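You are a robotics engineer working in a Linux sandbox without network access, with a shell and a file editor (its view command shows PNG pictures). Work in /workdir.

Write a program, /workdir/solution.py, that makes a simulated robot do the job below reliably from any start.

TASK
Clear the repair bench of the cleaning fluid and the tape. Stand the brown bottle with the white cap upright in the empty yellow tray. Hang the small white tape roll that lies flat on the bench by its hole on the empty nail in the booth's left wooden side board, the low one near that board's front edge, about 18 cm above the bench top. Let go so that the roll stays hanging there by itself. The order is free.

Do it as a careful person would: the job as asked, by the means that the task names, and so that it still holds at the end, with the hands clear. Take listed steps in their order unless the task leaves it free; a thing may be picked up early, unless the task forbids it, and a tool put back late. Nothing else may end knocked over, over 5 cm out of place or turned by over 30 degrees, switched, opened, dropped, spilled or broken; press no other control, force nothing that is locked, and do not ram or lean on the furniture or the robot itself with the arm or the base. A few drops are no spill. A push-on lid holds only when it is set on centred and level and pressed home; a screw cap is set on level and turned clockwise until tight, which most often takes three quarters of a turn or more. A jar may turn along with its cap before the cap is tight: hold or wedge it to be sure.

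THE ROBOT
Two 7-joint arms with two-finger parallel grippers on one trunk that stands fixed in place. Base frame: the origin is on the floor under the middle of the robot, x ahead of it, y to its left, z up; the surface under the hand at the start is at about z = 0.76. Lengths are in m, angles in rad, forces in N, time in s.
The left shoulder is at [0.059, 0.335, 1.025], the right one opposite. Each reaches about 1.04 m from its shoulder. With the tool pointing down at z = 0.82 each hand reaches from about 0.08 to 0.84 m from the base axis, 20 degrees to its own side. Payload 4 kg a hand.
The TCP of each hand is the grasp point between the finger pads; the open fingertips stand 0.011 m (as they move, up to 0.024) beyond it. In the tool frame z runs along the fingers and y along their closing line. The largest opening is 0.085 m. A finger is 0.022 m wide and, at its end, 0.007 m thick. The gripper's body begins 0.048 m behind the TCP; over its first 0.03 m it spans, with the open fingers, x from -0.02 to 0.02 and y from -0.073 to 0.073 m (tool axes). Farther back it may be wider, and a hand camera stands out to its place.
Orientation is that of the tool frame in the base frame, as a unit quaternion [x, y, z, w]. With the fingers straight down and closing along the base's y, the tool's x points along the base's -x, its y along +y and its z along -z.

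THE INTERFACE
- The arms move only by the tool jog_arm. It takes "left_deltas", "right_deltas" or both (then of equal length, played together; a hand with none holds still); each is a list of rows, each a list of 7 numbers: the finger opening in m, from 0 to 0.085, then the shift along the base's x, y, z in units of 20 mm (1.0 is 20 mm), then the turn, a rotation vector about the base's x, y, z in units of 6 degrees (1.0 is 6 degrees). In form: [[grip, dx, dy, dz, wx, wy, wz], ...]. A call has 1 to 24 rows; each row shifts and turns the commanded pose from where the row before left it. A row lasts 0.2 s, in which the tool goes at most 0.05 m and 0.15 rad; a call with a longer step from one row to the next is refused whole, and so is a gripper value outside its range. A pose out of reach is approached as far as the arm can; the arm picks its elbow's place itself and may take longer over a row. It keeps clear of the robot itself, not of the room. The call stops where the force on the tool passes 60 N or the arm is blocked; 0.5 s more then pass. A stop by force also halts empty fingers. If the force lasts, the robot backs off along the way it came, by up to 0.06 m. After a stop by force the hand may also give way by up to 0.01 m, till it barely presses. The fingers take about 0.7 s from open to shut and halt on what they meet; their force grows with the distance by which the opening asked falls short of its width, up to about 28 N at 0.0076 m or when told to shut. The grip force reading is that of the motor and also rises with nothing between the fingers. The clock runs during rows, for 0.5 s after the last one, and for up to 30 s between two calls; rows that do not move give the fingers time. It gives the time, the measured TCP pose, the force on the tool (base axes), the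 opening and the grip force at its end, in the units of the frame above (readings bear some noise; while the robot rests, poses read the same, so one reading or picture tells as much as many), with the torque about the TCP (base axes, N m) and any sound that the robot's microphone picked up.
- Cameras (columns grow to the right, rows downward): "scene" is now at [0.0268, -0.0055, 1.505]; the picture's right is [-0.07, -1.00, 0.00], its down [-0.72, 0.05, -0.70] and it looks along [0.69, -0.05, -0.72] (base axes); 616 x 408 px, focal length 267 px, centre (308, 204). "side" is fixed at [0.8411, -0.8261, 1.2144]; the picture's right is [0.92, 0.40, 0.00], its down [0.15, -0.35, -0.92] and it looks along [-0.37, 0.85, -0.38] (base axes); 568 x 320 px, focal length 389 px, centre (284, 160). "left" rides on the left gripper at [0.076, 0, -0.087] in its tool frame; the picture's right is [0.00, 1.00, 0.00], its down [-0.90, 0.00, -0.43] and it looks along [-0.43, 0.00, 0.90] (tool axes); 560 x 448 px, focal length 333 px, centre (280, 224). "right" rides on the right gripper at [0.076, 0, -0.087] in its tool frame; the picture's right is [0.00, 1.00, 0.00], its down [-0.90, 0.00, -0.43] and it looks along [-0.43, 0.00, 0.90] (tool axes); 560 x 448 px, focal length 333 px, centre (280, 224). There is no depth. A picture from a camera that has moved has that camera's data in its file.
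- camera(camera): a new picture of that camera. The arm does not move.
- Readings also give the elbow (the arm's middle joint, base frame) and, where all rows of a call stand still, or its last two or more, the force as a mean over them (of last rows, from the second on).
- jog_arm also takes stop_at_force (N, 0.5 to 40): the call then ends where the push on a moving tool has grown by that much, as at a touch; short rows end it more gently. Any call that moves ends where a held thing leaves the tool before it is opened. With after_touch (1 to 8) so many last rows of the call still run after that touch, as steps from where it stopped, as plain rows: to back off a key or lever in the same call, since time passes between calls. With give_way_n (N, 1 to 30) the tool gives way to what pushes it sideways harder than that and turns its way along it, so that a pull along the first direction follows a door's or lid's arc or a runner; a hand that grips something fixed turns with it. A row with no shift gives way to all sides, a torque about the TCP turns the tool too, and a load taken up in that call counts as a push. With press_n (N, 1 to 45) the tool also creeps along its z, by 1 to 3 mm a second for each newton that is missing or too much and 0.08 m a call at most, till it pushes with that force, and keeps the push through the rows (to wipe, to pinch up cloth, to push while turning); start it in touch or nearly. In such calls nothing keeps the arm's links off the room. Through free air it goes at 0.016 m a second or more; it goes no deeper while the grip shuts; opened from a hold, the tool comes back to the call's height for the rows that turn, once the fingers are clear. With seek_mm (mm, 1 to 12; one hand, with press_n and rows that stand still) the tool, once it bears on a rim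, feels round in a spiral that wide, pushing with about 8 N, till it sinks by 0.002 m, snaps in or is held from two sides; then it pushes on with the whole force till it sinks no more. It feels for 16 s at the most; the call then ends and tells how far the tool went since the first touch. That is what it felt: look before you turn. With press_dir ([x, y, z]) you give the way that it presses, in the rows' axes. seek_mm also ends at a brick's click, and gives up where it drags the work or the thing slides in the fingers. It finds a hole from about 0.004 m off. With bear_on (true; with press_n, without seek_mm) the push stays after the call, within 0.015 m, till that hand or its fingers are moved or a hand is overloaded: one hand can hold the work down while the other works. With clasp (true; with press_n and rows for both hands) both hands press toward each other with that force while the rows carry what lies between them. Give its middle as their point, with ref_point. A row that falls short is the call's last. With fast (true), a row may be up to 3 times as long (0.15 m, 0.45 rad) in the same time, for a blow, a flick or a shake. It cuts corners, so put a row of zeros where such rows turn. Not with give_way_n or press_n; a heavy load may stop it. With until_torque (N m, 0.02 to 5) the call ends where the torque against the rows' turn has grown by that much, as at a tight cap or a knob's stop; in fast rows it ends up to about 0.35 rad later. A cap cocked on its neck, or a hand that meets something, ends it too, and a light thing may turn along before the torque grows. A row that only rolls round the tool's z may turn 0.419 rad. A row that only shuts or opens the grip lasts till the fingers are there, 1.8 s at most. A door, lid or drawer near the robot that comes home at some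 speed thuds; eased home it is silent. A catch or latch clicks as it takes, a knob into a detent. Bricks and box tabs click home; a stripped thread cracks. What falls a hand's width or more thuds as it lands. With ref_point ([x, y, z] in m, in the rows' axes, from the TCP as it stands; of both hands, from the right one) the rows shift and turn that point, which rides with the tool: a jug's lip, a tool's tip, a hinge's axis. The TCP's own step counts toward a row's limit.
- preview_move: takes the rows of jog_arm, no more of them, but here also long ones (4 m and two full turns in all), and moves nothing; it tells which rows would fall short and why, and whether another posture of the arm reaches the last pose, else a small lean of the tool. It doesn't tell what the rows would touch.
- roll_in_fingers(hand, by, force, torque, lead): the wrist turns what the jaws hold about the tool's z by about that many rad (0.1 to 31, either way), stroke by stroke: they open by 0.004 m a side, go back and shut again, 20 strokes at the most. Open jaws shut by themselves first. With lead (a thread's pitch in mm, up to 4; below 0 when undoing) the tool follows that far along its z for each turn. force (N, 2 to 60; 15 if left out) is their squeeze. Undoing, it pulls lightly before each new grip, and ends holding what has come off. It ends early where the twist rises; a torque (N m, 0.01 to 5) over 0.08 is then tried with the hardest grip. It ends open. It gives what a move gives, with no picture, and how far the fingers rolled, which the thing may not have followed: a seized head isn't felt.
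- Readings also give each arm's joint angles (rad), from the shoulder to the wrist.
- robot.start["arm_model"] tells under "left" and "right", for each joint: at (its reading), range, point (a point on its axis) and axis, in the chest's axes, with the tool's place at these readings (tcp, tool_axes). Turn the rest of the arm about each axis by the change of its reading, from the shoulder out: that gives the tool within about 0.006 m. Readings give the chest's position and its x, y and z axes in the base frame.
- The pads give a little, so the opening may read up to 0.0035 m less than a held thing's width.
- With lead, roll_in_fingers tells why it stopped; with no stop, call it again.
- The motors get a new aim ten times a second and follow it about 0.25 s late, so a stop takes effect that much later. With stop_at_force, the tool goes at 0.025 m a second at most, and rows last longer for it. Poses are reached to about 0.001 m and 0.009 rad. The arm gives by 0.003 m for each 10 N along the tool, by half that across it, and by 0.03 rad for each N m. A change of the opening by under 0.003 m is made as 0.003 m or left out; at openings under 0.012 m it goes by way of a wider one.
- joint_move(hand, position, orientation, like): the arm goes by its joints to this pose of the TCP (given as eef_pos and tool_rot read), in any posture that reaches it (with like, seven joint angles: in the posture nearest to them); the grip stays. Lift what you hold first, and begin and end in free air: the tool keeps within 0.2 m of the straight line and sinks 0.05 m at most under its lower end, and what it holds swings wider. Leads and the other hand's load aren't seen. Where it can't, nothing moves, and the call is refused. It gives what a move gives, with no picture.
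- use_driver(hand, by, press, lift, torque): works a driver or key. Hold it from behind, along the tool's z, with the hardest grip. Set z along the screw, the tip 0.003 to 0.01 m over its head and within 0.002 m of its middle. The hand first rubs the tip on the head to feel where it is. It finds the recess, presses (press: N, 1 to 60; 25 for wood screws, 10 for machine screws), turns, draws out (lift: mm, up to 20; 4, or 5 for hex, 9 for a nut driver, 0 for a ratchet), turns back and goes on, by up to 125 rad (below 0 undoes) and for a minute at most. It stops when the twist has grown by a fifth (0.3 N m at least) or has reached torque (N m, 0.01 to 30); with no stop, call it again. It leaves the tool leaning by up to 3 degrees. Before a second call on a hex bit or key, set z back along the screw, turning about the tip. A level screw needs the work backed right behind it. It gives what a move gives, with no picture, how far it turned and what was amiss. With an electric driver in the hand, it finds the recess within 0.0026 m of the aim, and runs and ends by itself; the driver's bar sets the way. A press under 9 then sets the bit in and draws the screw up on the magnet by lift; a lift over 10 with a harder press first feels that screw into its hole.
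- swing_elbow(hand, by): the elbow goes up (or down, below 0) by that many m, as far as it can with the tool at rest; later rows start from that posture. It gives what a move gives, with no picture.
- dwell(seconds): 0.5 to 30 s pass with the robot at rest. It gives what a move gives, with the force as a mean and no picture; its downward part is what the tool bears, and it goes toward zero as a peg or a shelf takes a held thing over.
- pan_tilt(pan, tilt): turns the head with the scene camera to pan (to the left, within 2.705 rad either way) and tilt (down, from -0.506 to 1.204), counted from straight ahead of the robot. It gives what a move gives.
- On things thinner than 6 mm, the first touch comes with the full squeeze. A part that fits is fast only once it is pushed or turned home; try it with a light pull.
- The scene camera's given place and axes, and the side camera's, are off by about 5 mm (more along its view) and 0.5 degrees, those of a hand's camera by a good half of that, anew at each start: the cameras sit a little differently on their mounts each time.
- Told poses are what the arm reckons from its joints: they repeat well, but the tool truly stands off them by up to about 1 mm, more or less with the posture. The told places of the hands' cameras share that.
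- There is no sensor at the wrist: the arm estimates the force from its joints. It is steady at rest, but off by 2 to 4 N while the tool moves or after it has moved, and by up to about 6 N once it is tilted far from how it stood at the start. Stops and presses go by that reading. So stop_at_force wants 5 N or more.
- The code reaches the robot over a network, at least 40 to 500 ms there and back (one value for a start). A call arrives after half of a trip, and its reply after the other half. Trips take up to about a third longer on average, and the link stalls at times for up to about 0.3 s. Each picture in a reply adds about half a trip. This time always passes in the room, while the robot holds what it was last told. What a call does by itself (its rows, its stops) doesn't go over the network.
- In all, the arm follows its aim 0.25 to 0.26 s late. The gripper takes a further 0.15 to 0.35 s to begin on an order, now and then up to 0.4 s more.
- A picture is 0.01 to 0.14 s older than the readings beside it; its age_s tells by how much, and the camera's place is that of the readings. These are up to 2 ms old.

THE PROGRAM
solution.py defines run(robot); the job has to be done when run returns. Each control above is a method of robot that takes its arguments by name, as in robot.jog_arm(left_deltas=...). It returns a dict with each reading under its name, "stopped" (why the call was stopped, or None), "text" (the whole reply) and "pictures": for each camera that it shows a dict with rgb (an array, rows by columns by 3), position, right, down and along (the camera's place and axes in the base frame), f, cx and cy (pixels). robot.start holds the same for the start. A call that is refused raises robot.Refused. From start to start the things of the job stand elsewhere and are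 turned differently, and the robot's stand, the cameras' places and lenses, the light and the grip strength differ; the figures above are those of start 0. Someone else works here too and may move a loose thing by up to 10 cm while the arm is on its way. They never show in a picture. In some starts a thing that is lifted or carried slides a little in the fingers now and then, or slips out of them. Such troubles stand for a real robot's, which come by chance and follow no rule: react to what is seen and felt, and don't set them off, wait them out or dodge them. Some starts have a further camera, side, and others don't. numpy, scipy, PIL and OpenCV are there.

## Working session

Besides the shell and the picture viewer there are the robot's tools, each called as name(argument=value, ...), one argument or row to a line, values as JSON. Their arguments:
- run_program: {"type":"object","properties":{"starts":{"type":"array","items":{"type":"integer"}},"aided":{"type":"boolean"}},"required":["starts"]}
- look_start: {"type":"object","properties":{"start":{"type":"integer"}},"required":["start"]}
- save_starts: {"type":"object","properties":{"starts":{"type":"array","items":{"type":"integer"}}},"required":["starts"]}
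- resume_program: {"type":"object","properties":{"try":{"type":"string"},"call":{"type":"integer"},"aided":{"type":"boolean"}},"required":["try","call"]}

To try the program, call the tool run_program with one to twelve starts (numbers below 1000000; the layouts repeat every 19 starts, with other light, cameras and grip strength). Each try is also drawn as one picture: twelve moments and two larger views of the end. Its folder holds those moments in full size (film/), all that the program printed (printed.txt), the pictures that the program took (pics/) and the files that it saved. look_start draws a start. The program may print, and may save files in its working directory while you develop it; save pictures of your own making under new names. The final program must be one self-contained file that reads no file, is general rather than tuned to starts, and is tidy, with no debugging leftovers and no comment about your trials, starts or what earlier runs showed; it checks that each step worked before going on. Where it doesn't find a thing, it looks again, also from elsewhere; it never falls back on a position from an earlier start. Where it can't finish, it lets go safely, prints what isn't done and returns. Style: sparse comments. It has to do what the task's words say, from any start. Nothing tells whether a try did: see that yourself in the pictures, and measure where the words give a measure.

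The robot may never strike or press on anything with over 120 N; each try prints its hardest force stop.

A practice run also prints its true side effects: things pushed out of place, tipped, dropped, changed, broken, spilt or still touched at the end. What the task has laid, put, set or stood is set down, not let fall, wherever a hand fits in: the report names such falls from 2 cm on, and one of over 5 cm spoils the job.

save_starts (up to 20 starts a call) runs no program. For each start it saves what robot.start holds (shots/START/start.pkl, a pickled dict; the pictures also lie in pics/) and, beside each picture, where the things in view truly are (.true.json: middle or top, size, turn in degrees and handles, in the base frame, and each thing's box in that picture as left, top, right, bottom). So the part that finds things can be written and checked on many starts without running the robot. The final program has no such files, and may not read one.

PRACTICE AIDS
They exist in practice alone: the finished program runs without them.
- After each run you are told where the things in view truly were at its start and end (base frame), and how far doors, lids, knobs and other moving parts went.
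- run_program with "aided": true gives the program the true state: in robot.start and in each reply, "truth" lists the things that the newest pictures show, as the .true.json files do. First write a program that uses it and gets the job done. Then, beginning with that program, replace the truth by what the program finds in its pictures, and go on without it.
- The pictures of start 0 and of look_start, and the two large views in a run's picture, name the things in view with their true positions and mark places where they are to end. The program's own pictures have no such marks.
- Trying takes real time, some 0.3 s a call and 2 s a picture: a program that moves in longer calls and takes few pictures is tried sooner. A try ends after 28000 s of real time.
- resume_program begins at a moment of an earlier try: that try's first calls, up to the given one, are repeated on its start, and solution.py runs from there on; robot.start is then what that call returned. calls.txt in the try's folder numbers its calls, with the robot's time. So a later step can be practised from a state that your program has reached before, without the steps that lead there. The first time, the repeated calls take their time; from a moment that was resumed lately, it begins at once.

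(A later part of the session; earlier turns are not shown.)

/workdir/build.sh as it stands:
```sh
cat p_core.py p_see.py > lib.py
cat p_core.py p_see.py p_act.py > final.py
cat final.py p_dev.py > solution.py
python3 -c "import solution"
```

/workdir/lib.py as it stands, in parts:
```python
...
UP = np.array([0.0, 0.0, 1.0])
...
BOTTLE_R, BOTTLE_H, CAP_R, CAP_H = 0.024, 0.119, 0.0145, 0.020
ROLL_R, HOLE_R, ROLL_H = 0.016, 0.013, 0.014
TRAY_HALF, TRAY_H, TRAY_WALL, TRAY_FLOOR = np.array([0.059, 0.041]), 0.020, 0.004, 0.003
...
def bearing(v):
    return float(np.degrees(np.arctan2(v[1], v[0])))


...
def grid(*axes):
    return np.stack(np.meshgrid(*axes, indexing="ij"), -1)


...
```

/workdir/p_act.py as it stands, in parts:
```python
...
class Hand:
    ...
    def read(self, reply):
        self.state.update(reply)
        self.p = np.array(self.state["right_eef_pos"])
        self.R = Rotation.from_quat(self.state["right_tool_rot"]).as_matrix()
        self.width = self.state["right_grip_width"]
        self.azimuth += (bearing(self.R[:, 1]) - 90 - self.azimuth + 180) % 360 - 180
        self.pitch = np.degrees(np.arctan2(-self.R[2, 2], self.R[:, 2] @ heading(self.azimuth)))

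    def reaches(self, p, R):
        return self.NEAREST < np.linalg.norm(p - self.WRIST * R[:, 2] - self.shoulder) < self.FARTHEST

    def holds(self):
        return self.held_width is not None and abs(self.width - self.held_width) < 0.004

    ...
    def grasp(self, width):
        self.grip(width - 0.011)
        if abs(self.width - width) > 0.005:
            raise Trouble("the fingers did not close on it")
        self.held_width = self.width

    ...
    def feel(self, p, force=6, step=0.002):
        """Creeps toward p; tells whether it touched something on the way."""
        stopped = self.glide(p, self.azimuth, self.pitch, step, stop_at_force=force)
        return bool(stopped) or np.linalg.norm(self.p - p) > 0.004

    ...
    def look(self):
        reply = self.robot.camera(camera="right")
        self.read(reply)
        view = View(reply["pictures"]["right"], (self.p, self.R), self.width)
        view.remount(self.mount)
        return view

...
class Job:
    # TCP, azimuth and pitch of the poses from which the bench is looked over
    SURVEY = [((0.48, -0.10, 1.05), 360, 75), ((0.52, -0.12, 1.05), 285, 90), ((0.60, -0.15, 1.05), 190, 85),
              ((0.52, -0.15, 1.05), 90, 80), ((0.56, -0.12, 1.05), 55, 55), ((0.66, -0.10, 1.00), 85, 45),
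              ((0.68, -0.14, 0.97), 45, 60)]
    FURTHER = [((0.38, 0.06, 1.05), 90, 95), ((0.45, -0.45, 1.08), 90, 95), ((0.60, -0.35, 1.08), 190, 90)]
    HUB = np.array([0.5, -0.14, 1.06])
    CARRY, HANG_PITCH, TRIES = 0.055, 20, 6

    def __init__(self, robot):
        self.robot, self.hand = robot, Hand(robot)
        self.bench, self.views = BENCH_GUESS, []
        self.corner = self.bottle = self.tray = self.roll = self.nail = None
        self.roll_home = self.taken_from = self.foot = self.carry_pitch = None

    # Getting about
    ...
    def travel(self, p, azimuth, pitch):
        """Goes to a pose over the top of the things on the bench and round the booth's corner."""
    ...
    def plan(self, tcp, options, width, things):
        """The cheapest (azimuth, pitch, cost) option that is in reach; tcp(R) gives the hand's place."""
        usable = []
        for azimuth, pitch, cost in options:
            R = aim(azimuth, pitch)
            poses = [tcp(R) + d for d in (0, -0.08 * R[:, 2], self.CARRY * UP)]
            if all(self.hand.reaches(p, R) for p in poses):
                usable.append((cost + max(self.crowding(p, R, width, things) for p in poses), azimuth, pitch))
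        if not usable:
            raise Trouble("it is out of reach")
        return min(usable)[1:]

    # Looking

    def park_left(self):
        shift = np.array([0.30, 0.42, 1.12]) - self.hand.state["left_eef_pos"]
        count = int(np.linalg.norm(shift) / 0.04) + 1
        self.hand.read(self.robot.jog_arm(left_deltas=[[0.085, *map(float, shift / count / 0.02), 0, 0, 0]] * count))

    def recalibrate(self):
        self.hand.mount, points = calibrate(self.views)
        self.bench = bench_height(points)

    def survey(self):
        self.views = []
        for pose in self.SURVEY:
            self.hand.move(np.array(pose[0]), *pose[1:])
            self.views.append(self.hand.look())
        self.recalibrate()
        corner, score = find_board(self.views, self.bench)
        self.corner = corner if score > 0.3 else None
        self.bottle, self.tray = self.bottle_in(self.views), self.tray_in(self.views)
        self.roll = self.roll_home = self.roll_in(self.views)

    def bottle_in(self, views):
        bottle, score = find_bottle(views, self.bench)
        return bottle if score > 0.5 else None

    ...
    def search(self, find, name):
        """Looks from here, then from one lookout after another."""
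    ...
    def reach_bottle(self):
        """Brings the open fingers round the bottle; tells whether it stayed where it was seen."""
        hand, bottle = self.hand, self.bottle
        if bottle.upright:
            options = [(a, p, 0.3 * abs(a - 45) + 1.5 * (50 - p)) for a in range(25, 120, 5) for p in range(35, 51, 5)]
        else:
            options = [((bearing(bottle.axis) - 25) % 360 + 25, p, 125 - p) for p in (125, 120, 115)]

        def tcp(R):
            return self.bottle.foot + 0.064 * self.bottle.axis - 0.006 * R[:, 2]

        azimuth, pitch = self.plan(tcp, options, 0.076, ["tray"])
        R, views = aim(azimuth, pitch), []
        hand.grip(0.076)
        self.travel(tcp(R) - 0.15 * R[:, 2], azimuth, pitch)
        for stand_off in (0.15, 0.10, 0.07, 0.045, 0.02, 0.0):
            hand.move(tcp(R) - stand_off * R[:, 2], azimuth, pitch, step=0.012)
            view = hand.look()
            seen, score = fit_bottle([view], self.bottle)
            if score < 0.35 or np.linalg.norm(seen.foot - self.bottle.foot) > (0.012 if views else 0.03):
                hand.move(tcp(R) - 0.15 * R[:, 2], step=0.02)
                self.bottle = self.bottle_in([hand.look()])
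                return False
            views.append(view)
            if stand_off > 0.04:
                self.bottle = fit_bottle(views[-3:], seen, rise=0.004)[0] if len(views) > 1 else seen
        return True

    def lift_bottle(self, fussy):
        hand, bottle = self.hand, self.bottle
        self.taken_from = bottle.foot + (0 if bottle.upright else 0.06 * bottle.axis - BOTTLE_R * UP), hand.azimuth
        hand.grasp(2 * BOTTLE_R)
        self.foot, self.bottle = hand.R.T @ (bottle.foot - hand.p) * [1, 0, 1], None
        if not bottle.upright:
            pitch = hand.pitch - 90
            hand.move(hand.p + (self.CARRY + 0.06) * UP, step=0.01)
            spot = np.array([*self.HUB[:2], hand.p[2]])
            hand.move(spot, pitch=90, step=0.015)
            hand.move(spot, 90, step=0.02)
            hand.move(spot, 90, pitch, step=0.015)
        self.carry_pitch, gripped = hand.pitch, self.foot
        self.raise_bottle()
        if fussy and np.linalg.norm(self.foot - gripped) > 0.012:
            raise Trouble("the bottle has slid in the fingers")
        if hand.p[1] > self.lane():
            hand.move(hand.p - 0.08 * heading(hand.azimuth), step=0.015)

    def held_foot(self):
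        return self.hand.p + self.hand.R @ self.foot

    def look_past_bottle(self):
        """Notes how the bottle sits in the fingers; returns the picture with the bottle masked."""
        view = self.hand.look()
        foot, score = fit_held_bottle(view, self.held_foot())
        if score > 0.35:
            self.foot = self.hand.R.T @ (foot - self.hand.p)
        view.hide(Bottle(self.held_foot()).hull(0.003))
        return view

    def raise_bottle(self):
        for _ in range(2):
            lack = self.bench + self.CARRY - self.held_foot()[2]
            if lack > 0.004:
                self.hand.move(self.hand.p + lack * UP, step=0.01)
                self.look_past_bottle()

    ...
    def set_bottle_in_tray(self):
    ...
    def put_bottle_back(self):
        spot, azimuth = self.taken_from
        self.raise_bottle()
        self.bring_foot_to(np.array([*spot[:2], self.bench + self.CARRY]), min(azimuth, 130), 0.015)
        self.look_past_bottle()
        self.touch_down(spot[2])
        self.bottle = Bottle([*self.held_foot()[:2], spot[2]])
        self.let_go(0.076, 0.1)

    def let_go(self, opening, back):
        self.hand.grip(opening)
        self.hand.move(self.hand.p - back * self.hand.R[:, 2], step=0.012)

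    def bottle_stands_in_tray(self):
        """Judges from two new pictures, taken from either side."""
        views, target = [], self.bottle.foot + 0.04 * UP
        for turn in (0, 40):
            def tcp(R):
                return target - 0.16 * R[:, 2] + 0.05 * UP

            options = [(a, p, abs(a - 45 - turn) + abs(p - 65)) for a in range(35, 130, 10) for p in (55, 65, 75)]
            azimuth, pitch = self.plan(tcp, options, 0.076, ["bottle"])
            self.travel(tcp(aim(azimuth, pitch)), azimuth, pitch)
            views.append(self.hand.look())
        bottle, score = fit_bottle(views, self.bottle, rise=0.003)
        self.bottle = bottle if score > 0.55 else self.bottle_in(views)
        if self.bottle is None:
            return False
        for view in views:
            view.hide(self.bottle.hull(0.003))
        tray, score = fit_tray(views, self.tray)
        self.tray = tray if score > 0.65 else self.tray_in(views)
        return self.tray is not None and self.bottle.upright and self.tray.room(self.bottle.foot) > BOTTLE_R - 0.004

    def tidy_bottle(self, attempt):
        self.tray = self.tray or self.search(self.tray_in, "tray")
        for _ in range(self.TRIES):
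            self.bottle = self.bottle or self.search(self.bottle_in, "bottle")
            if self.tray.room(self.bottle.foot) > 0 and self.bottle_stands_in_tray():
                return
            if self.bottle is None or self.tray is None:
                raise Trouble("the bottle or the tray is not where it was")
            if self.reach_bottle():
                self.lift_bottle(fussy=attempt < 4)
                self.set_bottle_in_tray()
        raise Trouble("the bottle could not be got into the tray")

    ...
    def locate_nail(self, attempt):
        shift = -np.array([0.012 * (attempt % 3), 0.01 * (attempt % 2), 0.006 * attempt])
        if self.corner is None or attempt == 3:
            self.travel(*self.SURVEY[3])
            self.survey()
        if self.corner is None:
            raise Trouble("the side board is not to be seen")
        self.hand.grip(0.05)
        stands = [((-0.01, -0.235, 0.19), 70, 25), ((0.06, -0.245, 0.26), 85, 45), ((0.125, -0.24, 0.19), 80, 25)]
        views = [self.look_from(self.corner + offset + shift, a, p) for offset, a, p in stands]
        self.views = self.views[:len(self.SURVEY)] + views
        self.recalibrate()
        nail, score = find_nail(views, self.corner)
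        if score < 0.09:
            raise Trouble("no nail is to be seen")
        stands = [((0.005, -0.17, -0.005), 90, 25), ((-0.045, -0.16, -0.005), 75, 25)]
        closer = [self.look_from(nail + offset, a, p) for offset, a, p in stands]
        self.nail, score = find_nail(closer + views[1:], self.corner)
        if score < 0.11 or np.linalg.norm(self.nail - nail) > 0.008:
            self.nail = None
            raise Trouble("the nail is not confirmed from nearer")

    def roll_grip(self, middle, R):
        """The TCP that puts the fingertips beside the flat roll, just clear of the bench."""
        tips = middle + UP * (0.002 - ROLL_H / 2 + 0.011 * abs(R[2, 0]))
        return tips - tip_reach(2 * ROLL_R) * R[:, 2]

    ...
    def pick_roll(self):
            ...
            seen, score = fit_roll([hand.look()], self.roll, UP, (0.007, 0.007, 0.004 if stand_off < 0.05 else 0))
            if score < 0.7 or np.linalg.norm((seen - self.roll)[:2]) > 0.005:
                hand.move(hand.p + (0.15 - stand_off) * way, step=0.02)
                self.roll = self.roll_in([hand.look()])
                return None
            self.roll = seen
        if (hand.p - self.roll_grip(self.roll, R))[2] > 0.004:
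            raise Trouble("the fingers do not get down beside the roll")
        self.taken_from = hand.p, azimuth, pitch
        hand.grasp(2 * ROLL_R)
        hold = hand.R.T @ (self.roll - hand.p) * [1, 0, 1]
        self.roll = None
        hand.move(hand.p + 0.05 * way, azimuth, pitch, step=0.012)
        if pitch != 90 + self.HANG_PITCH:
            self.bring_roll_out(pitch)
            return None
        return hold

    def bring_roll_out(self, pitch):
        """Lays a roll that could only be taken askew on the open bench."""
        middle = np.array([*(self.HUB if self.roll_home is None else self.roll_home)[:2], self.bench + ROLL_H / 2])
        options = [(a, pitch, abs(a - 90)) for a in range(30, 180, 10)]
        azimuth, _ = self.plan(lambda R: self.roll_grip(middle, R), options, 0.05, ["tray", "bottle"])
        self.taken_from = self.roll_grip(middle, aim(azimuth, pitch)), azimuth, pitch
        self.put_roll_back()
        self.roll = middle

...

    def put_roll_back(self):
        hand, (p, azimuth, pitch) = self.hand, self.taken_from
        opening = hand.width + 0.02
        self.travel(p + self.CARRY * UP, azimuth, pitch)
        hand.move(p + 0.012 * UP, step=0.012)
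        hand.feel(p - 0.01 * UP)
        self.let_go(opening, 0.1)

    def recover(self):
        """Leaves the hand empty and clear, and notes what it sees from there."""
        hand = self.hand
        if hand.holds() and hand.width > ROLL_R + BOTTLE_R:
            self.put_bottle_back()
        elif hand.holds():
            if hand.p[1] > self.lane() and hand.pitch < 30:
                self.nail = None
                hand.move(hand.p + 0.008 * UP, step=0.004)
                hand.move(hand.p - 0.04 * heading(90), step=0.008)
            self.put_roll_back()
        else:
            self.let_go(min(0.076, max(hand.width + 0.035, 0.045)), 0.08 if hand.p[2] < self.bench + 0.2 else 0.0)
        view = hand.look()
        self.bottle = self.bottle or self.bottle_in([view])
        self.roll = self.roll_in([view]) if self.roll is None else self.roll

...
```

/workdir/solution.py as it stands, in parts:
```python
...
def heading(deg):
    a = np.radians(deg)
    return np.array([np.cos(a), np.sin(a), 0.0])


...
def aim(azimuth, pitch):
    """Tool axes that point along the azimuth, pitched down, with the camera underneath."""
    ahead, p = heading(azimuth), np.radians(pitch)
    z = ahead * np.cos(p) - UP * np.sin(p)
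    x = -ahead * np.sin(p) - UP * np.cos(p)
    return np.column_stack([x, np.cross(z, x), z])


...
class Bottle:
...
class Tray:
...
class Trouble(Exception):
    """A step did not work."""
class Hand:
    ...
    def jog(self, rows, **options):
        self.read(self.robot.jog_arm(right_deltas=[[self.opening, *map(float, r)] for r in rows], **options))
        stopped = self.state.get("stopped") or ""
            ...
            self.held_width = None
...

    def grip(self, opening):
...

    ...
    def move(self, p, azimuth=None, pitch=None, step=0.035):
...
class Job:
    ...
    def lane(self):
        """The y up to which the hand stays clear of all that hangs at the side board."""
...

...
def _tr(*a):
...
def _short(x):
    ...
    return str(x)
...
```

View /workdir/v/seq.png

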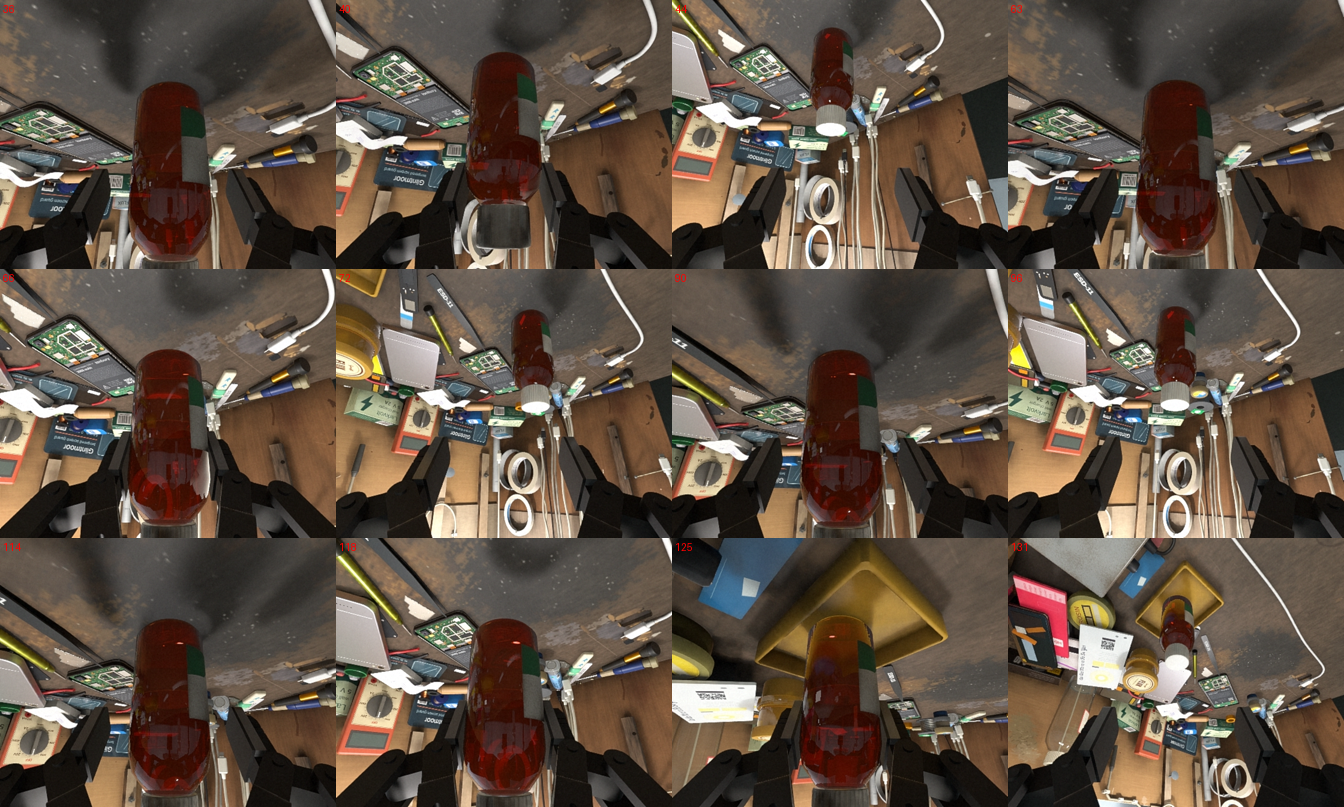

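```bash
cd /workdir && cat > p_fault.py <<'E'


# ---- induced faults (development only) ----
_rng = np.random.default_rng()
_done = set()
def _drop(job, opening):
    h = job.hand
    h.grip(opening); h.jog([np.zeros(6)] * 3)
    raise Trouble("induced drop")
if 'topple' in FAULTS:
    _bft = Job.bring_foot_to
    def _bft2(self, p, azimuth, step):
        if 'topple' not in _done:
            _done.add('topple'); h = self.hand
            f = _rng.uniform(0.1, 0.8)
            goal = p - aim(azimuth, self.carry_pitch) @ self.foot
            h.move(h.p + f * (goal - h.p), step=step)
            h.move(h.p, h.azimuth + _rng.uniform(0, 60), h.pitch + _rng.choice([-1, 1]) * 17 + 8, step=step)
            _tr('FAULT topple', f, h.p, h.azimuth, h.pitch)
            _drop(self, 0.076)
        return _bft(self, p, azimuth, step)
    Job.bring_foot_to = _bft2
if 'roll' in FAULTS:
    _hr = Job.hang_roll
    def _hr2(self, hold):
        if 'roll' not in _done:
            _done.add('roll'); h = self.hand
            f = _rng.uniform(*ROLL_F)
            R = aim(90, 20)
            goal = self.nail - 0.017 * heading(90) - R @ hold - 0.13 * R[:, 2]
            goal[1] = min(goal[1], self.lane())
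            h.move([*h.p[:2], self.bench + 0.21], step=0.025)
            h.move(h.p + f * (goal - h.p), h.azimuth + f * (90 - h.azimuth), h.pitch + f * (20 - h.pitch))
            _tr('FAULT roll', f, h.p, h.azimuth, h.pitch)
            _drop(self, 0.045)
        return _hr(self, hold)
    Job.hang_roll = _hr2
if 'shift' in FAULTS:
    _sv = Job.survey
    def _sv2(self):
        _sv(self)
        if 'shift' not in _done:
            _done.add('shift')
            self.tray = Tray(self.tray.middle + _rng.uniform(.06, .1) * heading(_rng.uniform(0, 360)), self.tray.turn)
            self.bottle = Bottle(self.bottle.foot + _rng.uniform(.06, .1) * heading(_rng.uniform(180, 290)))
            _tr('FAULT shift', _short(self.tray), _short(self.bottle))
    Job.survey = _sv2
E
cat > fault.sh <<'E'
# usage: fault.sh "['topple','roll']" "(0.1,1)"
sh build.sh
printf "\nFAULTS = $1\nROLL_F = ${2:-(0.1, 1.0)}\n" >> solution.py
cat p_fault.py >> solution.py
python3 -c "import solution"
E
sh fault.sh "['topple','roll']"
```

```text
(no output)
```

run_program(
  starts=[50,51,52,53,54,55],
  aided=true,
)

```text
start 50: the program ran to its end; ended at 250 s after 170 calls; force stops 0; side effects: solvent bottle tipped; solvent bottle was dropped, not set down; picture: runs/012_start50/film.png
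truly, at the start (base frame, m): solvent bottle middle [0.675, 0.035, 0.818], turned -125.0 degrees; yellow parts tray top [0.717, -0.218, 0.763], turned -177.0 degrees; paper tape roll middle [0.475, 0.0, 0.767], turned -90.0 degrees; paper tape roll nail top [0.691, 0.235, 0.936], turned 0.0 degrees; charging lead middle [0.633, 0.218, 1.067]; charging lead middle [0.634, 0.236, 1.068]; broken headset band middle [0.68, 0.192, 1.064], turned -90.0 degrees; charging lead plug middle [0.631, 0.218, 0.919], turned 0.0 degrees; earbud cord middle [0.72, 0.168, 1.117]; charging lead plug middle [0.633, 0.236, 0.922], turned 3.0 degrees; string middle [0.649, 0.248, 0.927]; earbud middle [0.721, 0.167, 1.019], turned 117.0 degrees; charging lead middle [0.755, 0.178, 1.001]; charging lead middle [0.768, 0.198, 1.004]; charging lead middle [0.779, 0.168, 1.031]; data cable middle [0.6, -0.107, 0.762]
truly, at the end (base frame, m): solvent bottle middle [0.705, 0.082, 0.784], turned -16.0 degrees; yellow parts tray top [0.717, -0.218, 0.763], turned -177.0 degrees; paper tape roll middle [0.692, 0.235, 0.923], turned 180.0 degrees; paper tape roll nail top [0.691, 0.235, 0.936], turned 0.0 degrees; data cable middle [0.601, -0.113, 0.762]; parts tray middle [0.717, -0.218, 0.77], turned -177.0 degrees; broken headset band middle [0.68, 0.192, 1.064], turned -90.0 degrees; earbud middle [0.721, 0.167, 1.019], turned 117.0 degrees; charging lead middle [0.633, 0.218, 1.067]; earbud cord middle [0.72, 0.168, 1.117]; tweezer leg middle [0.742, -0.101, 0.764], turned to -0.0 degrees (shut 0.0, open 3.0); charging lead middle [0.634, 0.236, 1.068]; tweezers middle [0.747, -0.088, 0.761], turned 68.0 degrees; speaker module middle [0.751, -0.152, 0.763], turned -155.0 degrees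; data cable USB plug middle [0.604, -0.386, 0.764], turned -91.0 degrees; stencil pouch middle [0.719, -0.29, 0.761], turned -179.0 degrees
truly, parts that move: soldering station dial turns from 0 (shut) to 140 (open) degrees: 0 at the start, 0 to 0 on the way, 0 at the end; tweezer leg turns from 0 (shut) to 3 (open) degrees: -0 at the start, -0 to -0 on the way, -0 at the end; display flex connector turns from 0 (shut) to 115 (open) degrees: -0 at the start, -0 to -0 on the way, -0 at the end; battery flex connector turns from 0 (shut) to 115 (open) degrees: -0 at the start, -0 to -0 on the way, -0 at the end
Trying again: induced drop
Trying again: it is out of reach
Trying again: it is out of reach
Trying again: it is out of reach
Trying again: it is out of reach
Trying again: it is out of reach
Trying again: induced drop
Trying again: it is out of reach
Trying again: it is out of reach
Trying again: it is out of reach
Trying again: it is out of reach
Trying again: it is out of reach
Trying again: it is out of reach
Not done: the bottle is not in the tray.
The tape roll hangs on the nail.

start 51: the program ran to its end; ended at 183 s after 145 calls; force stops 0; side effects: none; picture: runs/012_start51/film.png
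truly, at the start (base frame, m): solvent bottle middle [0.668, 0.088, 0.818], turned -11.0 degrees; yellow parts tray top [0.521, -0.207, 0.763], turned -38.0 degrees; paper tape roll middle [0.475, 0.0, 0.767], turned -90.0 degrees; paper tape roll nail top [0.691, 0.235, 0.936], turned 0.0 degrees; charging lead middle [0.633, 0.218, 1.067]; charging lead middle [0.634, 0.236, 1.068]; charging lead plug middle [0.631, 0.218, 0.919], turned 0.0 degrees; broken headset band middle [0.68, 0.192, 1.064], turned -90.0 degrees; charging lead plug middle [0.633, 0.236, 0.922], turned 3.0 degrees; parts tray middle [0.521, -0.207, 0.77], turned -38.0 degrees; string middle [0.649, 0.248, 0.927]; data cable middle [0.6, -0.107, 0.762]; earbud cord middle [0.72, 0.168, 1.117]; earbud middle [0.721, 0.167, 1.019], turned 117.0 degrees; sim tray middle [0.663, -0.304, 0.761], turned -169.0 degrees; data cable USB plug middle [0.604, -0.381, 0.764], turned -90.0 degrees
truly, at the end (base frame, m): solvent bottle middle [0.521, -0.21, 0.822], turned 49.0 degrees; yellow parts tray top [0.521, -0.207, 0.763], turned -38.0 degrees; paper tape roll middle [0.691, 0.235, 0.923], turned 180.0 degrees; paper tape roll nail top [0.691, 0.235, 0.936], turned 0.0 degrees; solvent bottle cap middle [0.521, -0.21, 0.873], turned 49.0 degrees; parts tray middle [0.521, -0.207, 0.77], turned -38.0 degrees; data cable middle [0.6, -0.107, 0.762]; broken headset band middle [0.68, 0.192, 1.064], turned -90.0 degrees; sim tray middle [0.663, -0.304, 0.761], turned -169.0 degrees; earbud middle [0.721, 0.167, 1.019], turned 117.0 degrees; charging lead middle [0.633, 0.218, 1.067]; earbud cord middle [0.72, 0.168, 1.117]; tweezer leg middle [0.742, -0.101, 0.764], turned to -0.0 degrees (shut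 0.0, open 3.0); charging lead middle [0.634, 0.236, 1.068]; tweezers middle [0.747, -0.088, 0.761], turned 68.0 degrees; speaker module middle [0.751, -0.152, 0.763], turned -155.0 degrees
truly, parts that move: soldering station dial turns from 0 (shut) to 140 (open) degrees: 0 at the start, 0 to 0 on the way, 0 at the end; tweezer leg turns from 0 (shut) to 3 (open) degrees: -0 at the start, -0 to -0 on the way, -0 at the end; display flex connector turns from 0 (shut) to 115 (open) degrees: -0 at the start, -0 to -0 on the way, -0 at the end
Trying again: induced drop
Trying again: induced drop
The bottle stands in the tray.
The tape roll hangs on the nail.

start 52: the program ran to its end; ended at 221 s after 180 calls; force stops 0; side effects: none; picture: runs/012_start52/film.png
truly, at the start (base frame, m): solvent bottle middle [0.867, 0.122, 0.818], turned -90.0 degrees; yellow parts tray top [0.491, -0.191, 0.763], turned 38.0 degrees; paper tape roll middle [0.475, 0.0, 0.767], turned -90.0 degrees; paper tape roll nail top [0.691, 0.235, 0.936], turned 0.0 degrees; charging lead middle [0.633, 0.218, 1.067]; charging lead middle [0.634, 0.236, 1.068]; broken headset band middle [0.68, 0.192, 1.064], turned -90.0 degrees; charging lead plug middle [0.633, 0.236, 0.922], turned 3.0 degrees; charging lead plug middle [0.631, 0.218, 0.919], turned 0.0 degrees; string middle [0.649, 0.248, 0.927]; earbud middle [0.721, 0.167, 1.019], turned 117.0 degrees; earbud cord middle [0.72, 0.168, 1.117]; charging lead middle [0.755, 0.178, 1.001]; charging lead middle [0.768, 0.198, 1.004]; charging lead middle [0.773, 0.237, 0.993]; charging lead middle [0.777, 0.225, 1.001]
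truly, at the end (base frame, m): solvent bottle middle [0.491, -0.191, 0.822], turned -48.0 degrees; yellow parts tray top [0.491, -0.191, 0.763], turned 38.0 degrees; paper tape roll middle [0.692, 0.235, 0.923], turned 0.0 degrees; paper tape roll nail top [0.691, 0.235, 0.936], turned 0.0 degrees; solvent bottle cap middle [0.491, -0.191, 0.873], turned -48.0 degrees; parts tray middle [0.491, -0.191, 0.77], turned 38.0 degrees; data cable middle [0.6, -0.107, 0.762]; broken headset band middle [0.68, 0.192, 1.064], turned -90.0 degrees; earbud middle [0.721, 0.167, 1.019], turned 117.0 degrees; charging lead middle [0.633, 0.218, 1.067]; earbud cord middle [0.72, 0.168, 1.117]; tweezer leg middle [0.742, -0.101, 0.764], turned to -0.0 degrees (shut 0.0, open 3.0); charging lead middle [0.634, 0.236, 1.068]; tweezers middle [0.747, -0.088, 0.761], turned 68.0 degrees; speaker module middle [0.751, -0.152, 0.763], turned -155.0 degrees; data cable USB plug middle [0.604, -0.381, 0.764], turned -90.0 degrees
truly, parts that move: tweezer leg turns from 0 (shut) to 3 (open) degrees: -0 at the start, -0 to -0 on the way, -0 at the end; soldering station dial turns from 0 (shut) to 140 (open) degrees: 0 at the start, 0 to 0 on the way, 0 at the end; display flex connector turns from 0 (shut) to 115 (open) degrees: -0 at the start, -0 to -0 on the way, -0 at the end; battery flex connector turns from 0 (shut) to 115 (open) degrees: -0 at the start, -0 to -0 on the way, -0 at the end
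Trying again: induced drop
Trying again: it slipped out of the fingers
Trying again: induced drop
The bottle stands in the tray.
The tape roll hangs on the nail.

start 53: the program ran to its end; ended at 267 s after 208 calls; force stops 0; side effects: none; picture: runs/012_start53/film.png
truly, at the start (base frame, m): solvent bottle middle [0.685, 0.07, 0.818], turned -99.0 degrees; yellow parts tray top [0.717, -0.218, 0.763], turned -177.0 degrees; paper tape roll middle [0.475, 0.0, 0.767], turned -90.0 degrees; paper tape roll nail top [0.691, 0.235, 0.936], turned 0.0 degrees; charging lead middle [0.634, 0.236, 1.068]; charging lead middle [0.633, 0.218, 1.067]; charging lead plug middle [0.633, 0.236, 0.922], turned 3.0 degrees; charging lead plug middle [0.631, 0.218, 0.919], turned 0.0 degrees; string middle [0.649, 0.248, 0.927]; broken headset band middle [0.68, 0.192, 1.064], turned -90.0 degrees; earbud middle [0.721, 0.167, 1.019], turned 117.0 degrees; earbud cord middle [0.72, 0.168, 1.117]; charging lead middle [0.755, 0.178, 1.001]; charging lead middle [0.768, 0.198, 1.004]; charging lead middle [0.773, 0.237, 0.993]; charging lead middle [0.777, 0.225, 1.001]
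truly, at the end (base frame, m): solvent bottle middle [0.717, -0.218, 0.822], turned -86.0 degrees; yellow parts tray top [0.717, -0.218, 0.763], turned -177.0 degrees; paper tape roll middle [0.692, 0.235, 0.923], turned -180.0 degrees; paper tape roll nail top [0.691, 0.235, 0.936], turned 0.0 degrees; solvent bottle cap middle [0.717, -0.218, 0.873], turned -86.0 degrees; data cable middle [0.6, -0.107, 0.762]; parts tray middle [0.717, -0.218, 0.77], turned -177.0 degrees; broken headset band middle [0.68, 0.192, 1.064], turned -90.0 degrees; earbud middle [0.721, 0.167, 1.019], turned 117.0 degrees; charging lead middle [0.633, 0.218, 1.067]; earbud cord middle [0.72, 0.168, 1.117]; tweezer leg middle [0.742, -0.101, 0.764], turned to -0.0 degrees (shut 0.0, open 3.0); charging lead middle [0.634, 0.236, 1.068]; tweezers middle [0.747, -0.088, 0.761], turned 68.0 degrees; speaker module middle [0.751, -0.152, 0.763], turned -155.0 degrees; data cable USB plug middle [0.604, -0.381, 0.764], turned -90.0 degrees
truly, parts that move: tweezer leg turns from 0 (shut) to 3 (open) degrees: -0 at the start, -0 to -0 on the way, -0 at the end; soldering station dial turns from 0 (shut) to 140 (open) degrees: 0 at the start, 0 to 0 on the way, 0 at the end; display flex connector turns from 0 (shut) to 115 (open) degrees: -0 at the start, -0 to -0 on the way, -0 at the end
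Trying again: it slipped out of the fingers
Trying again: the bottle has slid in the fingers
While recovering: induced drop
Trying again: induced drop
Trying again: it slipped out of the fingers
The bottle stands in the tray.
The tape roll hangs on the nail.

start 54: the program ran to its end; ended at 198 s after 152 calls; force stops 0; side effects: solvent bottle tipped; solvent bottle was dropped, not set down; picture: runs/012_start54/film.png
truly, at the start (base frame, m): solvent bottle middle [0.867, 0.072, 0.818], turned -90.0 degrees; yellow parts tray top [0.514, -0.277, 0.763], turned -164.0 degrees; paper tape roll middle [0.475, -0.05, 0.767], turned -90.0 degrees; paper tape roll nail top [0.691, 0.185, 0.936], turned 0.0 degrees; charging lead middle [0.634, 0.186, 1.068]; charging lead middle [0.633, 0.168, 1.067]; charging lead plug middle [0.633, 0.186, 0.922], turned 3.0 degrees; charging lead plug middle [0.631, 0.168, 0.919], turned 0.0 degrees; broken headset band middle [0.68, 0.142, 1.064], turned -90.0 degrees; string middle [0.649, 0.198, 0.927]; earbud cord middle [0.72, 0.118, 1.117]; earbud middle [0.721, 0.117, 1.019], turned 117.0 degrees; parts tray middle [0.514, -0.277, 0.77], turned -164.0 degrees; charging lead middle [0.755, 0.129, 1.001]; charging lead middle [0.768, 0.148, 1.004]; charging lead middle [0.773, 0.187, 0.993]
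truly, at the end (base frame, m): solvent bottle middle [0.687, -0.087, 0.784], turned -52.0 degrees; yellow parts tray top [0.514, -0.277, 0.763], turned -164.0 degrees; paper tape roll middle [0.691, 0.183, 0.923], turned 180.0 degrees; paper tape roll nail top [0.691, 0.185, 0.936], turned 0.0 degrees; data cable middle [0.6, -0.157, 0.762]; parts tray middle [0.514, -0.277, 0.77], turned -164.0 degrees; broken headset band middle [0.68, 0.142, 1.064], turned -90.0 degrees; charging lead middle [0.633, 0.168, 1.067]; earbud middle [0.721, 0.117, 1.019], turned 117.0 degrees; earbud cord middle [0.72, 0.118, 1.117]; charging lead middle [0.634, 0.186, 1.068]; charging lead plug middle [0.631, 0.168, 0.919], turned 0.0 degrees; solvent bottle cap middle [0.728, -0.056, 0.784], turned -52.0 degrees; charging lead middle [0.755, 0.129, 1.001]; charging lead plug middle [0.633, 0.186, 0.922], turned 3.0 degrees; tweezer leg middle [0.742, -0.151, 0.764], turned to -0.0 degrees (shut 0.0, open 3.0)
truly, parts that move: tweezer leg turns from 0 (shut) to 3 (open) degrees: -0 at the start, -0 to -0 on the way, -0 at the end; display flex connector turns from 0 (shut) to 115 (open) degrees: -0 at the start, -0 to -0 on the way, -0 at the end
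Trying again: induced drop
Trying again: it is out of reach
Trying again: it is out of reach
Trying again: it is out of reach
Trying again: it is out of reach
Trying again: it is out of reach
Trying again: induced drop
Trying again: it is out of reach
Trying again: it is out of reach
Trying again: it is out of reach
Trying again: it is out of reach
Trying again: it is out of reach
Trying again: it is out of reach
Not done: the bottle is not in the tray.
The tape roll hangs on the nail.

start 55: the program ran to its end; ended at 231 s after 179 calls; force stops 0; side effects: none; picture: runs/012_start55/film.png
truly, at the start (base frame, m): solvent bottle middle [0.676, 0.015, 0.818], turned 161.0 degrees; yellow parts tray top [0.667, -0.218, 0.763], turned -177.0 degrees; paper tape roll middle [0.425, 0.0, 0.767], turned -90.0 degrees; paper tape roll nail top [0.641, 0.235, 0.936], turned 0.0 degrees; charging lead middle [0.584, 0.236, 1.068]; charging lead middle [0.583, 0.218, 1.067]; charging lead plug middle [0.583, 0.236, 0.922], turned 3.0 degrees; string middle [0.599, 0.248, 0.927]; charging lead plug middle [0.581, 0.218, 0.919], turned 0.0 degrees; broken headset band middle [0.63, 0.192, 1.064], turned -90.0 degrees; earbud middle [0.671, 0.167, 1.019], turned 117.0 degrees; earbud cord middle [0.67, 0.168, 1.117]; charging lead middle [0.705, 0.178, 1.001]; charging lead middle [0.723, 0.237, 0.993]; charging lead middle [0.718, 0.198, 1.004]; charging lead middle [0.727, 0.225, 1.001]
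truly, at the end (base frame, m): solvent bottle middle [0.67, -0.218, 0.822], turned -150.0 degrees; yellow parts tray top [0.667, -0.218, 0.763], turned -177.0 degrees; paper tape roll middle [0.642, 0.234, 0.923], turned 0.0 degrees; paper tape roll nail top [0.641, 0.235, 0.936], turned 0.0 degrees; solvent bottle cap middle [0.67, -0.218, 0.873], turned -150.0 degrees; data cable middle [0.55, -0.107, 0.762]; charging lead middle [0.584, 0.236, 1.068]; parts tray middle [0.667, -0.218, 0.77], turned -177.0 degrees; charging lead middle [0.583, 0.218, 1.067]; earbud middle [0.671, 0.167, 1.019], turned 117.0 degrees; tweezer leg middle [0.693, -0.101, 0.764], turned to -0.0 degrees (shut 0.0, open 3.0); earbud cord middle [0.67, 0.168, 1.117]; broken headset band middle [0.63, 0.192, 1.064], turned -90.0 degrees; tweezers middle [0.698, -0.088, 0.761], turned 67.0 degrees; speaker module middle [0.701, -0.152, 0.763], turned -155.0 degrees; sim tray middle [0.613, -0.304, 0.761], turned -169.0 degrees
truly, parts that move: tweezer leg turns from 0 (shut) to 3 (open) degrees: -0 at the start, -0 to 3.1 on the way, -0 at the end; soldering station dial turns from 0 (shut) to 140 (open) degrees: 0 at the start, 0 to 0 on the way, 0 at the end; display flex connector turns from 0 (shut) to 115 (open) degrees: -0 at the start, -0 to -0 on the way, -0 at the end; battery flex connector turns from 0 (shut) to 115 (open) degrees: -0 at the start, -0 to -0 on the way, -0 at the end
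Trying again: induced drop
Trying again: induced drop
The bottle stands in the tray.
The tape roll hangs on the nail.
```

```bash
cd /workdir && for s in 50 51 52 53 54 55; do echo == $s; grep -A12 FAULT runs/012_start$s/trace.txt | grep -E "FAULT|true (solvent|paper tape roll \[)|find_" | cut -c1-120; done
```

```text
== 50
FAULT topple 0.14644597623380165 [ 0.6798 -0.0033  0.8841] 62.6905111054935 41.11799890279065
        true solvent bottle [0.705 0.082 0.784] 90 -16.0
    find_bottle (Bottle([ 0.6859 -0.0367  0.7846],86),0.700)
FAULT roll 0.4917781952269491 [0.6212 0.0634 0.9798] 100.28095855504753 65.40863305803573
        true paper tape roll [0.622 0.102 0.767] 0 -91.0
    find_flat_roll ([0.6208 0.1023 0.7678],0.980)
== 51
FAULT topple 0.2991815962789004 [ 0.5829 -0.0446  0.8796] 76.3346886596446 40.848432196678154
        true solvent bottle [ 0.574 -0.023  0.818] 0 49.0
    find_bottle (Bottle([ 0.575  -0.0182  0.7566],up),0.725)
FAULT roll 0.31932278463514036 [0.5447 0.0239 0.9736] 90.16159306099277 81.23989634272718
        true paper tape roll [0.542 0.053 0.767] 0 -88.0
    find_flat_roll ([0.543  0.0518 0.764 ],0.980)
== 52
FAULT topple 0.45136327494269324 [ 0.6642 -0.0501  0.8837] 74.22027280929316 35.609560987306224
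        true solvent bottle [ 0.669 -0.033  0.818] 0 -61.0
    find_bottle (Bottle([ 0.6691 -0.0314  0.7608],up),0.741)
FAULT roll 0.42899871948604384 [0.5954 0.0234 0.9788] 89.827018262564 71.36823711270418
        true paper tape roll [0.553 0.109 0.767] 0 -58.0
    find_flat_roll ([0.5525 0.109  0.7677],0.968)
== 53
FAULT topple 0.25494578637240944 [0.6897 0.0684 0.9007] 56.00170690171433 75.20405103961802
        true solvent bottle [0.673 0.043 0.818] 0 -81.0
    find_bottle (Bottle([0.674  0.0442 0.758 ],up),0.675)
FAULT roll 0.6611806454784732 [0.6207 0.0727 0.9814] 89.69508016935384 50.310985757293196
        true paper tape roll [0.621 0.103 0.767] 0 -63.0
    find_flat_roll ([0.6213 0.104  0.765 ],0.969)
== 54
FAULT topple 0.5985565100146035 [ 0.6262 -0.1585  0.885 ] 44.48460910223187 40.92487689339205
        true solvent bottle [ 0.687 -0.087  0.784] 90 -52.0
    find_bottle (Bottle([ 0.6038 -0.1759  0.7842],52),0.585)
FAULT roll 0.8039583181249439 [0.6488 0.0023 0.9847] 89.92839451350306 37.59497075976402
        true paper tape roll [0.655 0.036 0.767] 0 -69.0
    find_flat_roll ([0.891  0.2435 0.7672],0.243)
== 55
FAULT topple 0.35667184862438595 [ 0.6713 -0.0704  0.8828] 95.44905461854466 75.3674028033788
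        true solvent bottle [ 0.667 -0.098  0.82 ] 7 -154.0
    find_bottle (Bottle([ 0.663  -0.0959  0.76  ],up),0.551)
FAULT roll 0.986111241091932 [0.6393 0.0626 0.9901] 89.75361730177022 21.429423670851435
        true paper tape roll [0.64  0.113 0.767] 0 -90.0
    find_flat_roll ([0.8663 0.3343 0.7673],0.231)
```

```bash
cd /workdir && python3 - <<'E'
s=open('p_act.py').read()
def rep(a,b):
    global s
    assert s.count(a)==1,(s.count(a),a)
    s=s.replace(a,b)
rep("CARRY, HANG_PITCH, TRIES = 0.055, 20, 6","CARRY, HANG_PITCH, TRIES = 0.055, 20, 8")
rep("""        self.roll_home = self.taken_from = self.foot = self.carry_pitch = None
""","""        self.roll_home = None
        self.foot = self.carry_pitch = None  # the held, upright bottle: its foot in the tool's axes
        self.stand_at = self.lay_at = None  # where a held thing goes if its step fails
""")
rep("""        return min(usable)[1:]

""","""        return min(usable)[1:]

    def open_spot(self):
        \"\"\"A place on the bare front of the bench, clear of the tray and the roll.\"\"\"
        home = self.HUB if self.roll_home is None else self.roll_home
        shifts = np.arange(-0.3, 0.09, 0.02)
        spots = grid([home[0]], home[1] + shifts, [self.bench]).reshape(-1, 3)
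        room = np.full(len(spots), 0.09)
        for middle, radius in ((self.tray and self.tray.middle, np.linalg.norm(TRAY_HALF)), (self.roll, ROLL_R)):
            if middle is not None:
                room = np.minimum(room, np.linalg.norm(spots - middle, axis=1) - radius)
        return spots[np.argmax(room - 0.05 * np.abs(shifts))]

    def let_go(self, opening, back):
        self.foot = None
        self.hand.grip(opening)
        self.hand.move(self.hand.p - back * self.hand.R[:, 2], step=0.012)

    def lay_down(self, p):
        \"\"\"Lowers a lying thing from above p till it rests, and lets go.\"\"\"
        self.hand.move(p + 0.012 * UP, step=0.012)
        self.hand.feel(p - 0.02 * UP)
        self.let_go(self.hand.width + 0.02, 0.1)

""")
rep("""    def let_go(self, opening, back):
        self.hand.grip(opening)
        self.hand.move(self.hand.p - back * self.hand.R[:, 2], step=0.012)

    def bottle_stands""","""    def bottle_stands""")
rep("""        hand, bottle = self.hand, self.bottle
        if bottle.upright:
            options = [(a, p, 0.3 * abs(a - 45) + 1.5 * (50 - p)) for a in range(25, 120, 5) for p in range(35, 51, 5)]
        else:
            options = [((bearing(bottle.axis) - 25) % 360 + 25, p, 125 - p) for p in (125, 120, 115)]

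        def tcp(R):
            return self.bottle.foot + 0.064 * self.bottle.axis - 0.006 * R[:, 2]

""","""        hand, bottle = self.hand, self.bottle

        def tcp(R):
            return self.bottle.foot + 0.064 * self.bottle.axis - (0.006 if bottle.upright else 0.01) * R[:, 2]

        if bottle.upright:
            options = [(a, p, 0.3 * abs(a - 45) + 1.5 * (50 - p)) for a in range(25, 120, 5) for p in range(35, 51, 5)]
        else:
            along, against = ((bearing(bottle.axis) + turn - 25) % 360 + 25 for turn in (0, 180))
            options = [(along, p, 130 - p) for p in (130, 125, 120)]
            options += [(a, p, 150 - p) for a in (along, against) for p in range(50, 91, 10)]
            options = [o for o in options if hand.reaches(tcp(aim(*o[:2])) - 0.15 * aim(*o[:2])[:, 2], aim(*o[:2]))]
""")
a=s.index("    def lift_bottle(self, fussy):"); b=s.index("    def held_foot(self):")
s=s[:a]+'''    def lift_bottle(self, fussy):
        """Tells whether the bottle is now upright in the hand."""
        hand, bottle = self.hand, self.bottle
        self.stand_at, self.lay_at = (bottle.foot, hand.azimuth), (hand.p, hand.azimuth, hand.pitch)
        hand.grasp(2 * BOTTLE_R)
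        gripped, self.bottle = hand.R.T @ (bottle.foot - hand.p) * [1, 0, 1], None
        if not bottle.upright and not self.right_bottle(bottle):
            return False
        self.foot, self.carry_pitch = gripped, hand.pitch
        self.raise_bottle()
        if fussy and np.linalg.norm(self.foot - gripped) > 0.012:
            raise Trouble("the bottle has slid in the fingers")
        if hand.p[1] > self.lane():
            hand.move(hand.p - 0.08 * heading(hand.azimuth), step=0.015)
        return True

    def right_bottle(self, bottle):
        """Turns a fallen bottle upright if the grip allows it; else lays it down with its cap toward the robot."""
        hand, spot = self.hand, self.open_spot()
        p, pitch, along = hand.p, hand.pitch, heading(hand.azimuth) @ bottle.axis > 0
        from_cap = pitch > 110
        azimuth = 90 if from_cap else 135 if along else 45
        above = np.array([*spot[:2], p[2] + 0.1])
        hand.move(p + 0.1 * UP, step=0.01)
        hand.move(above, pitch=90, step=0.015)
        hand.move(above, azimuth, step=0.02)
        hand.move(above, azimuth, pitch - 90 * from_cap, step=0.015)
        self.stand_at = spot, azimuth
        if not from_cap:
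            self.lay_down(above - 0.1 * UP)
            self.bottle = self.bottle_in([hand.look()])
        return from_cap

'''+s[b:]
rep("spot, azimuth = self.taken_from","spot, azimuth = self.stand_at")
rep("""            if self.reach_bottle():
                self.lift_bottle(fussy=attempt < 4)
                self.set_bottle_in_tray()""","""            if self.reach_bottle() and self.lift_bottle(fussy=attempt < 6):
                self.set_bottle_in_tray()""")
rep("""        self.tray = self.tray or self.search(self.tray_in, "tray")
""","""        if attempt % 3 == 2:
            self.bottle = self.bottle_in([self.hand.look()])
        self.tray = self.tray or self.search(self.tray_in, "tray")
""")
rep("0.006 * attempt])","0.006 * (attempt % 5)])")
rep("        self.taken_from = hand.p, azimuth, pitch\n","        self.lay_at = hand.p, azimuth, pitch\n")
rep("""        middle = np.array([*(self.HUB if self.roll_home is None else self.roll_home)[:2], self.bench + ROLL_H / 2])
""","""        middle = self.open_spot() + ROLL_H / 2 * UP
""")
rep("""        self.taken_from = self.roll_grip(middle, aim(azimuth, pitch)), azimuth, pitch
        self.put_roll_back()
""","""        self.lay_at = self.roll_grip(middle, aim(azimuth, pitch)), azimuth, pitch
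        self.lay_back()
""")
a=s.index("    def put_roll_back(self):"); b=s.index("    def recover(self):")
s=s[:a]+'''    def lay_back(self):
        p, azimuth, pitch = self.lay_at
        self.travel(p + self.CARRY * UP, azimuth, pitch)
        self.lay_down(p)

'''+s[b:]
rep("if hand.holds() and hand.width > ROLL_R + BOTTLE_R:","if hand.holds() and self.foot is not None:")
rep("""            if hand.p[1] > self.lane() and hand.pitch < 30:""","""            if hand.p[1] > self.lane() and hand.pitch < 30:""")
rep("            self.put_roll_back()\n","            self.lay_back()\n")
open('p_act.py','w').write(s)
d=open('p_dev.py').read().replace('put_roll_back','lay_back right_bottle open_spot')
open('p_dev.py','w').write(d)
f=open('p_fault.py').read()
f=f.replace("h.pitch + _rng.choice([-1, 1]) * 17 + 8","h.pitch + _rng.choice([-14, 38])").replace("h.move(h.p, h.azimuth + _rng.uniform(0, 60),","h.move(h.p + [0, 0, .01], h.azimuth + _rng.uniform(-20, 70),")
open('p_fault.py','w').write(f)
E
sh fault.sh "['topple','roll']" "(0.05,1.0)"
```

```text
(no output)
```

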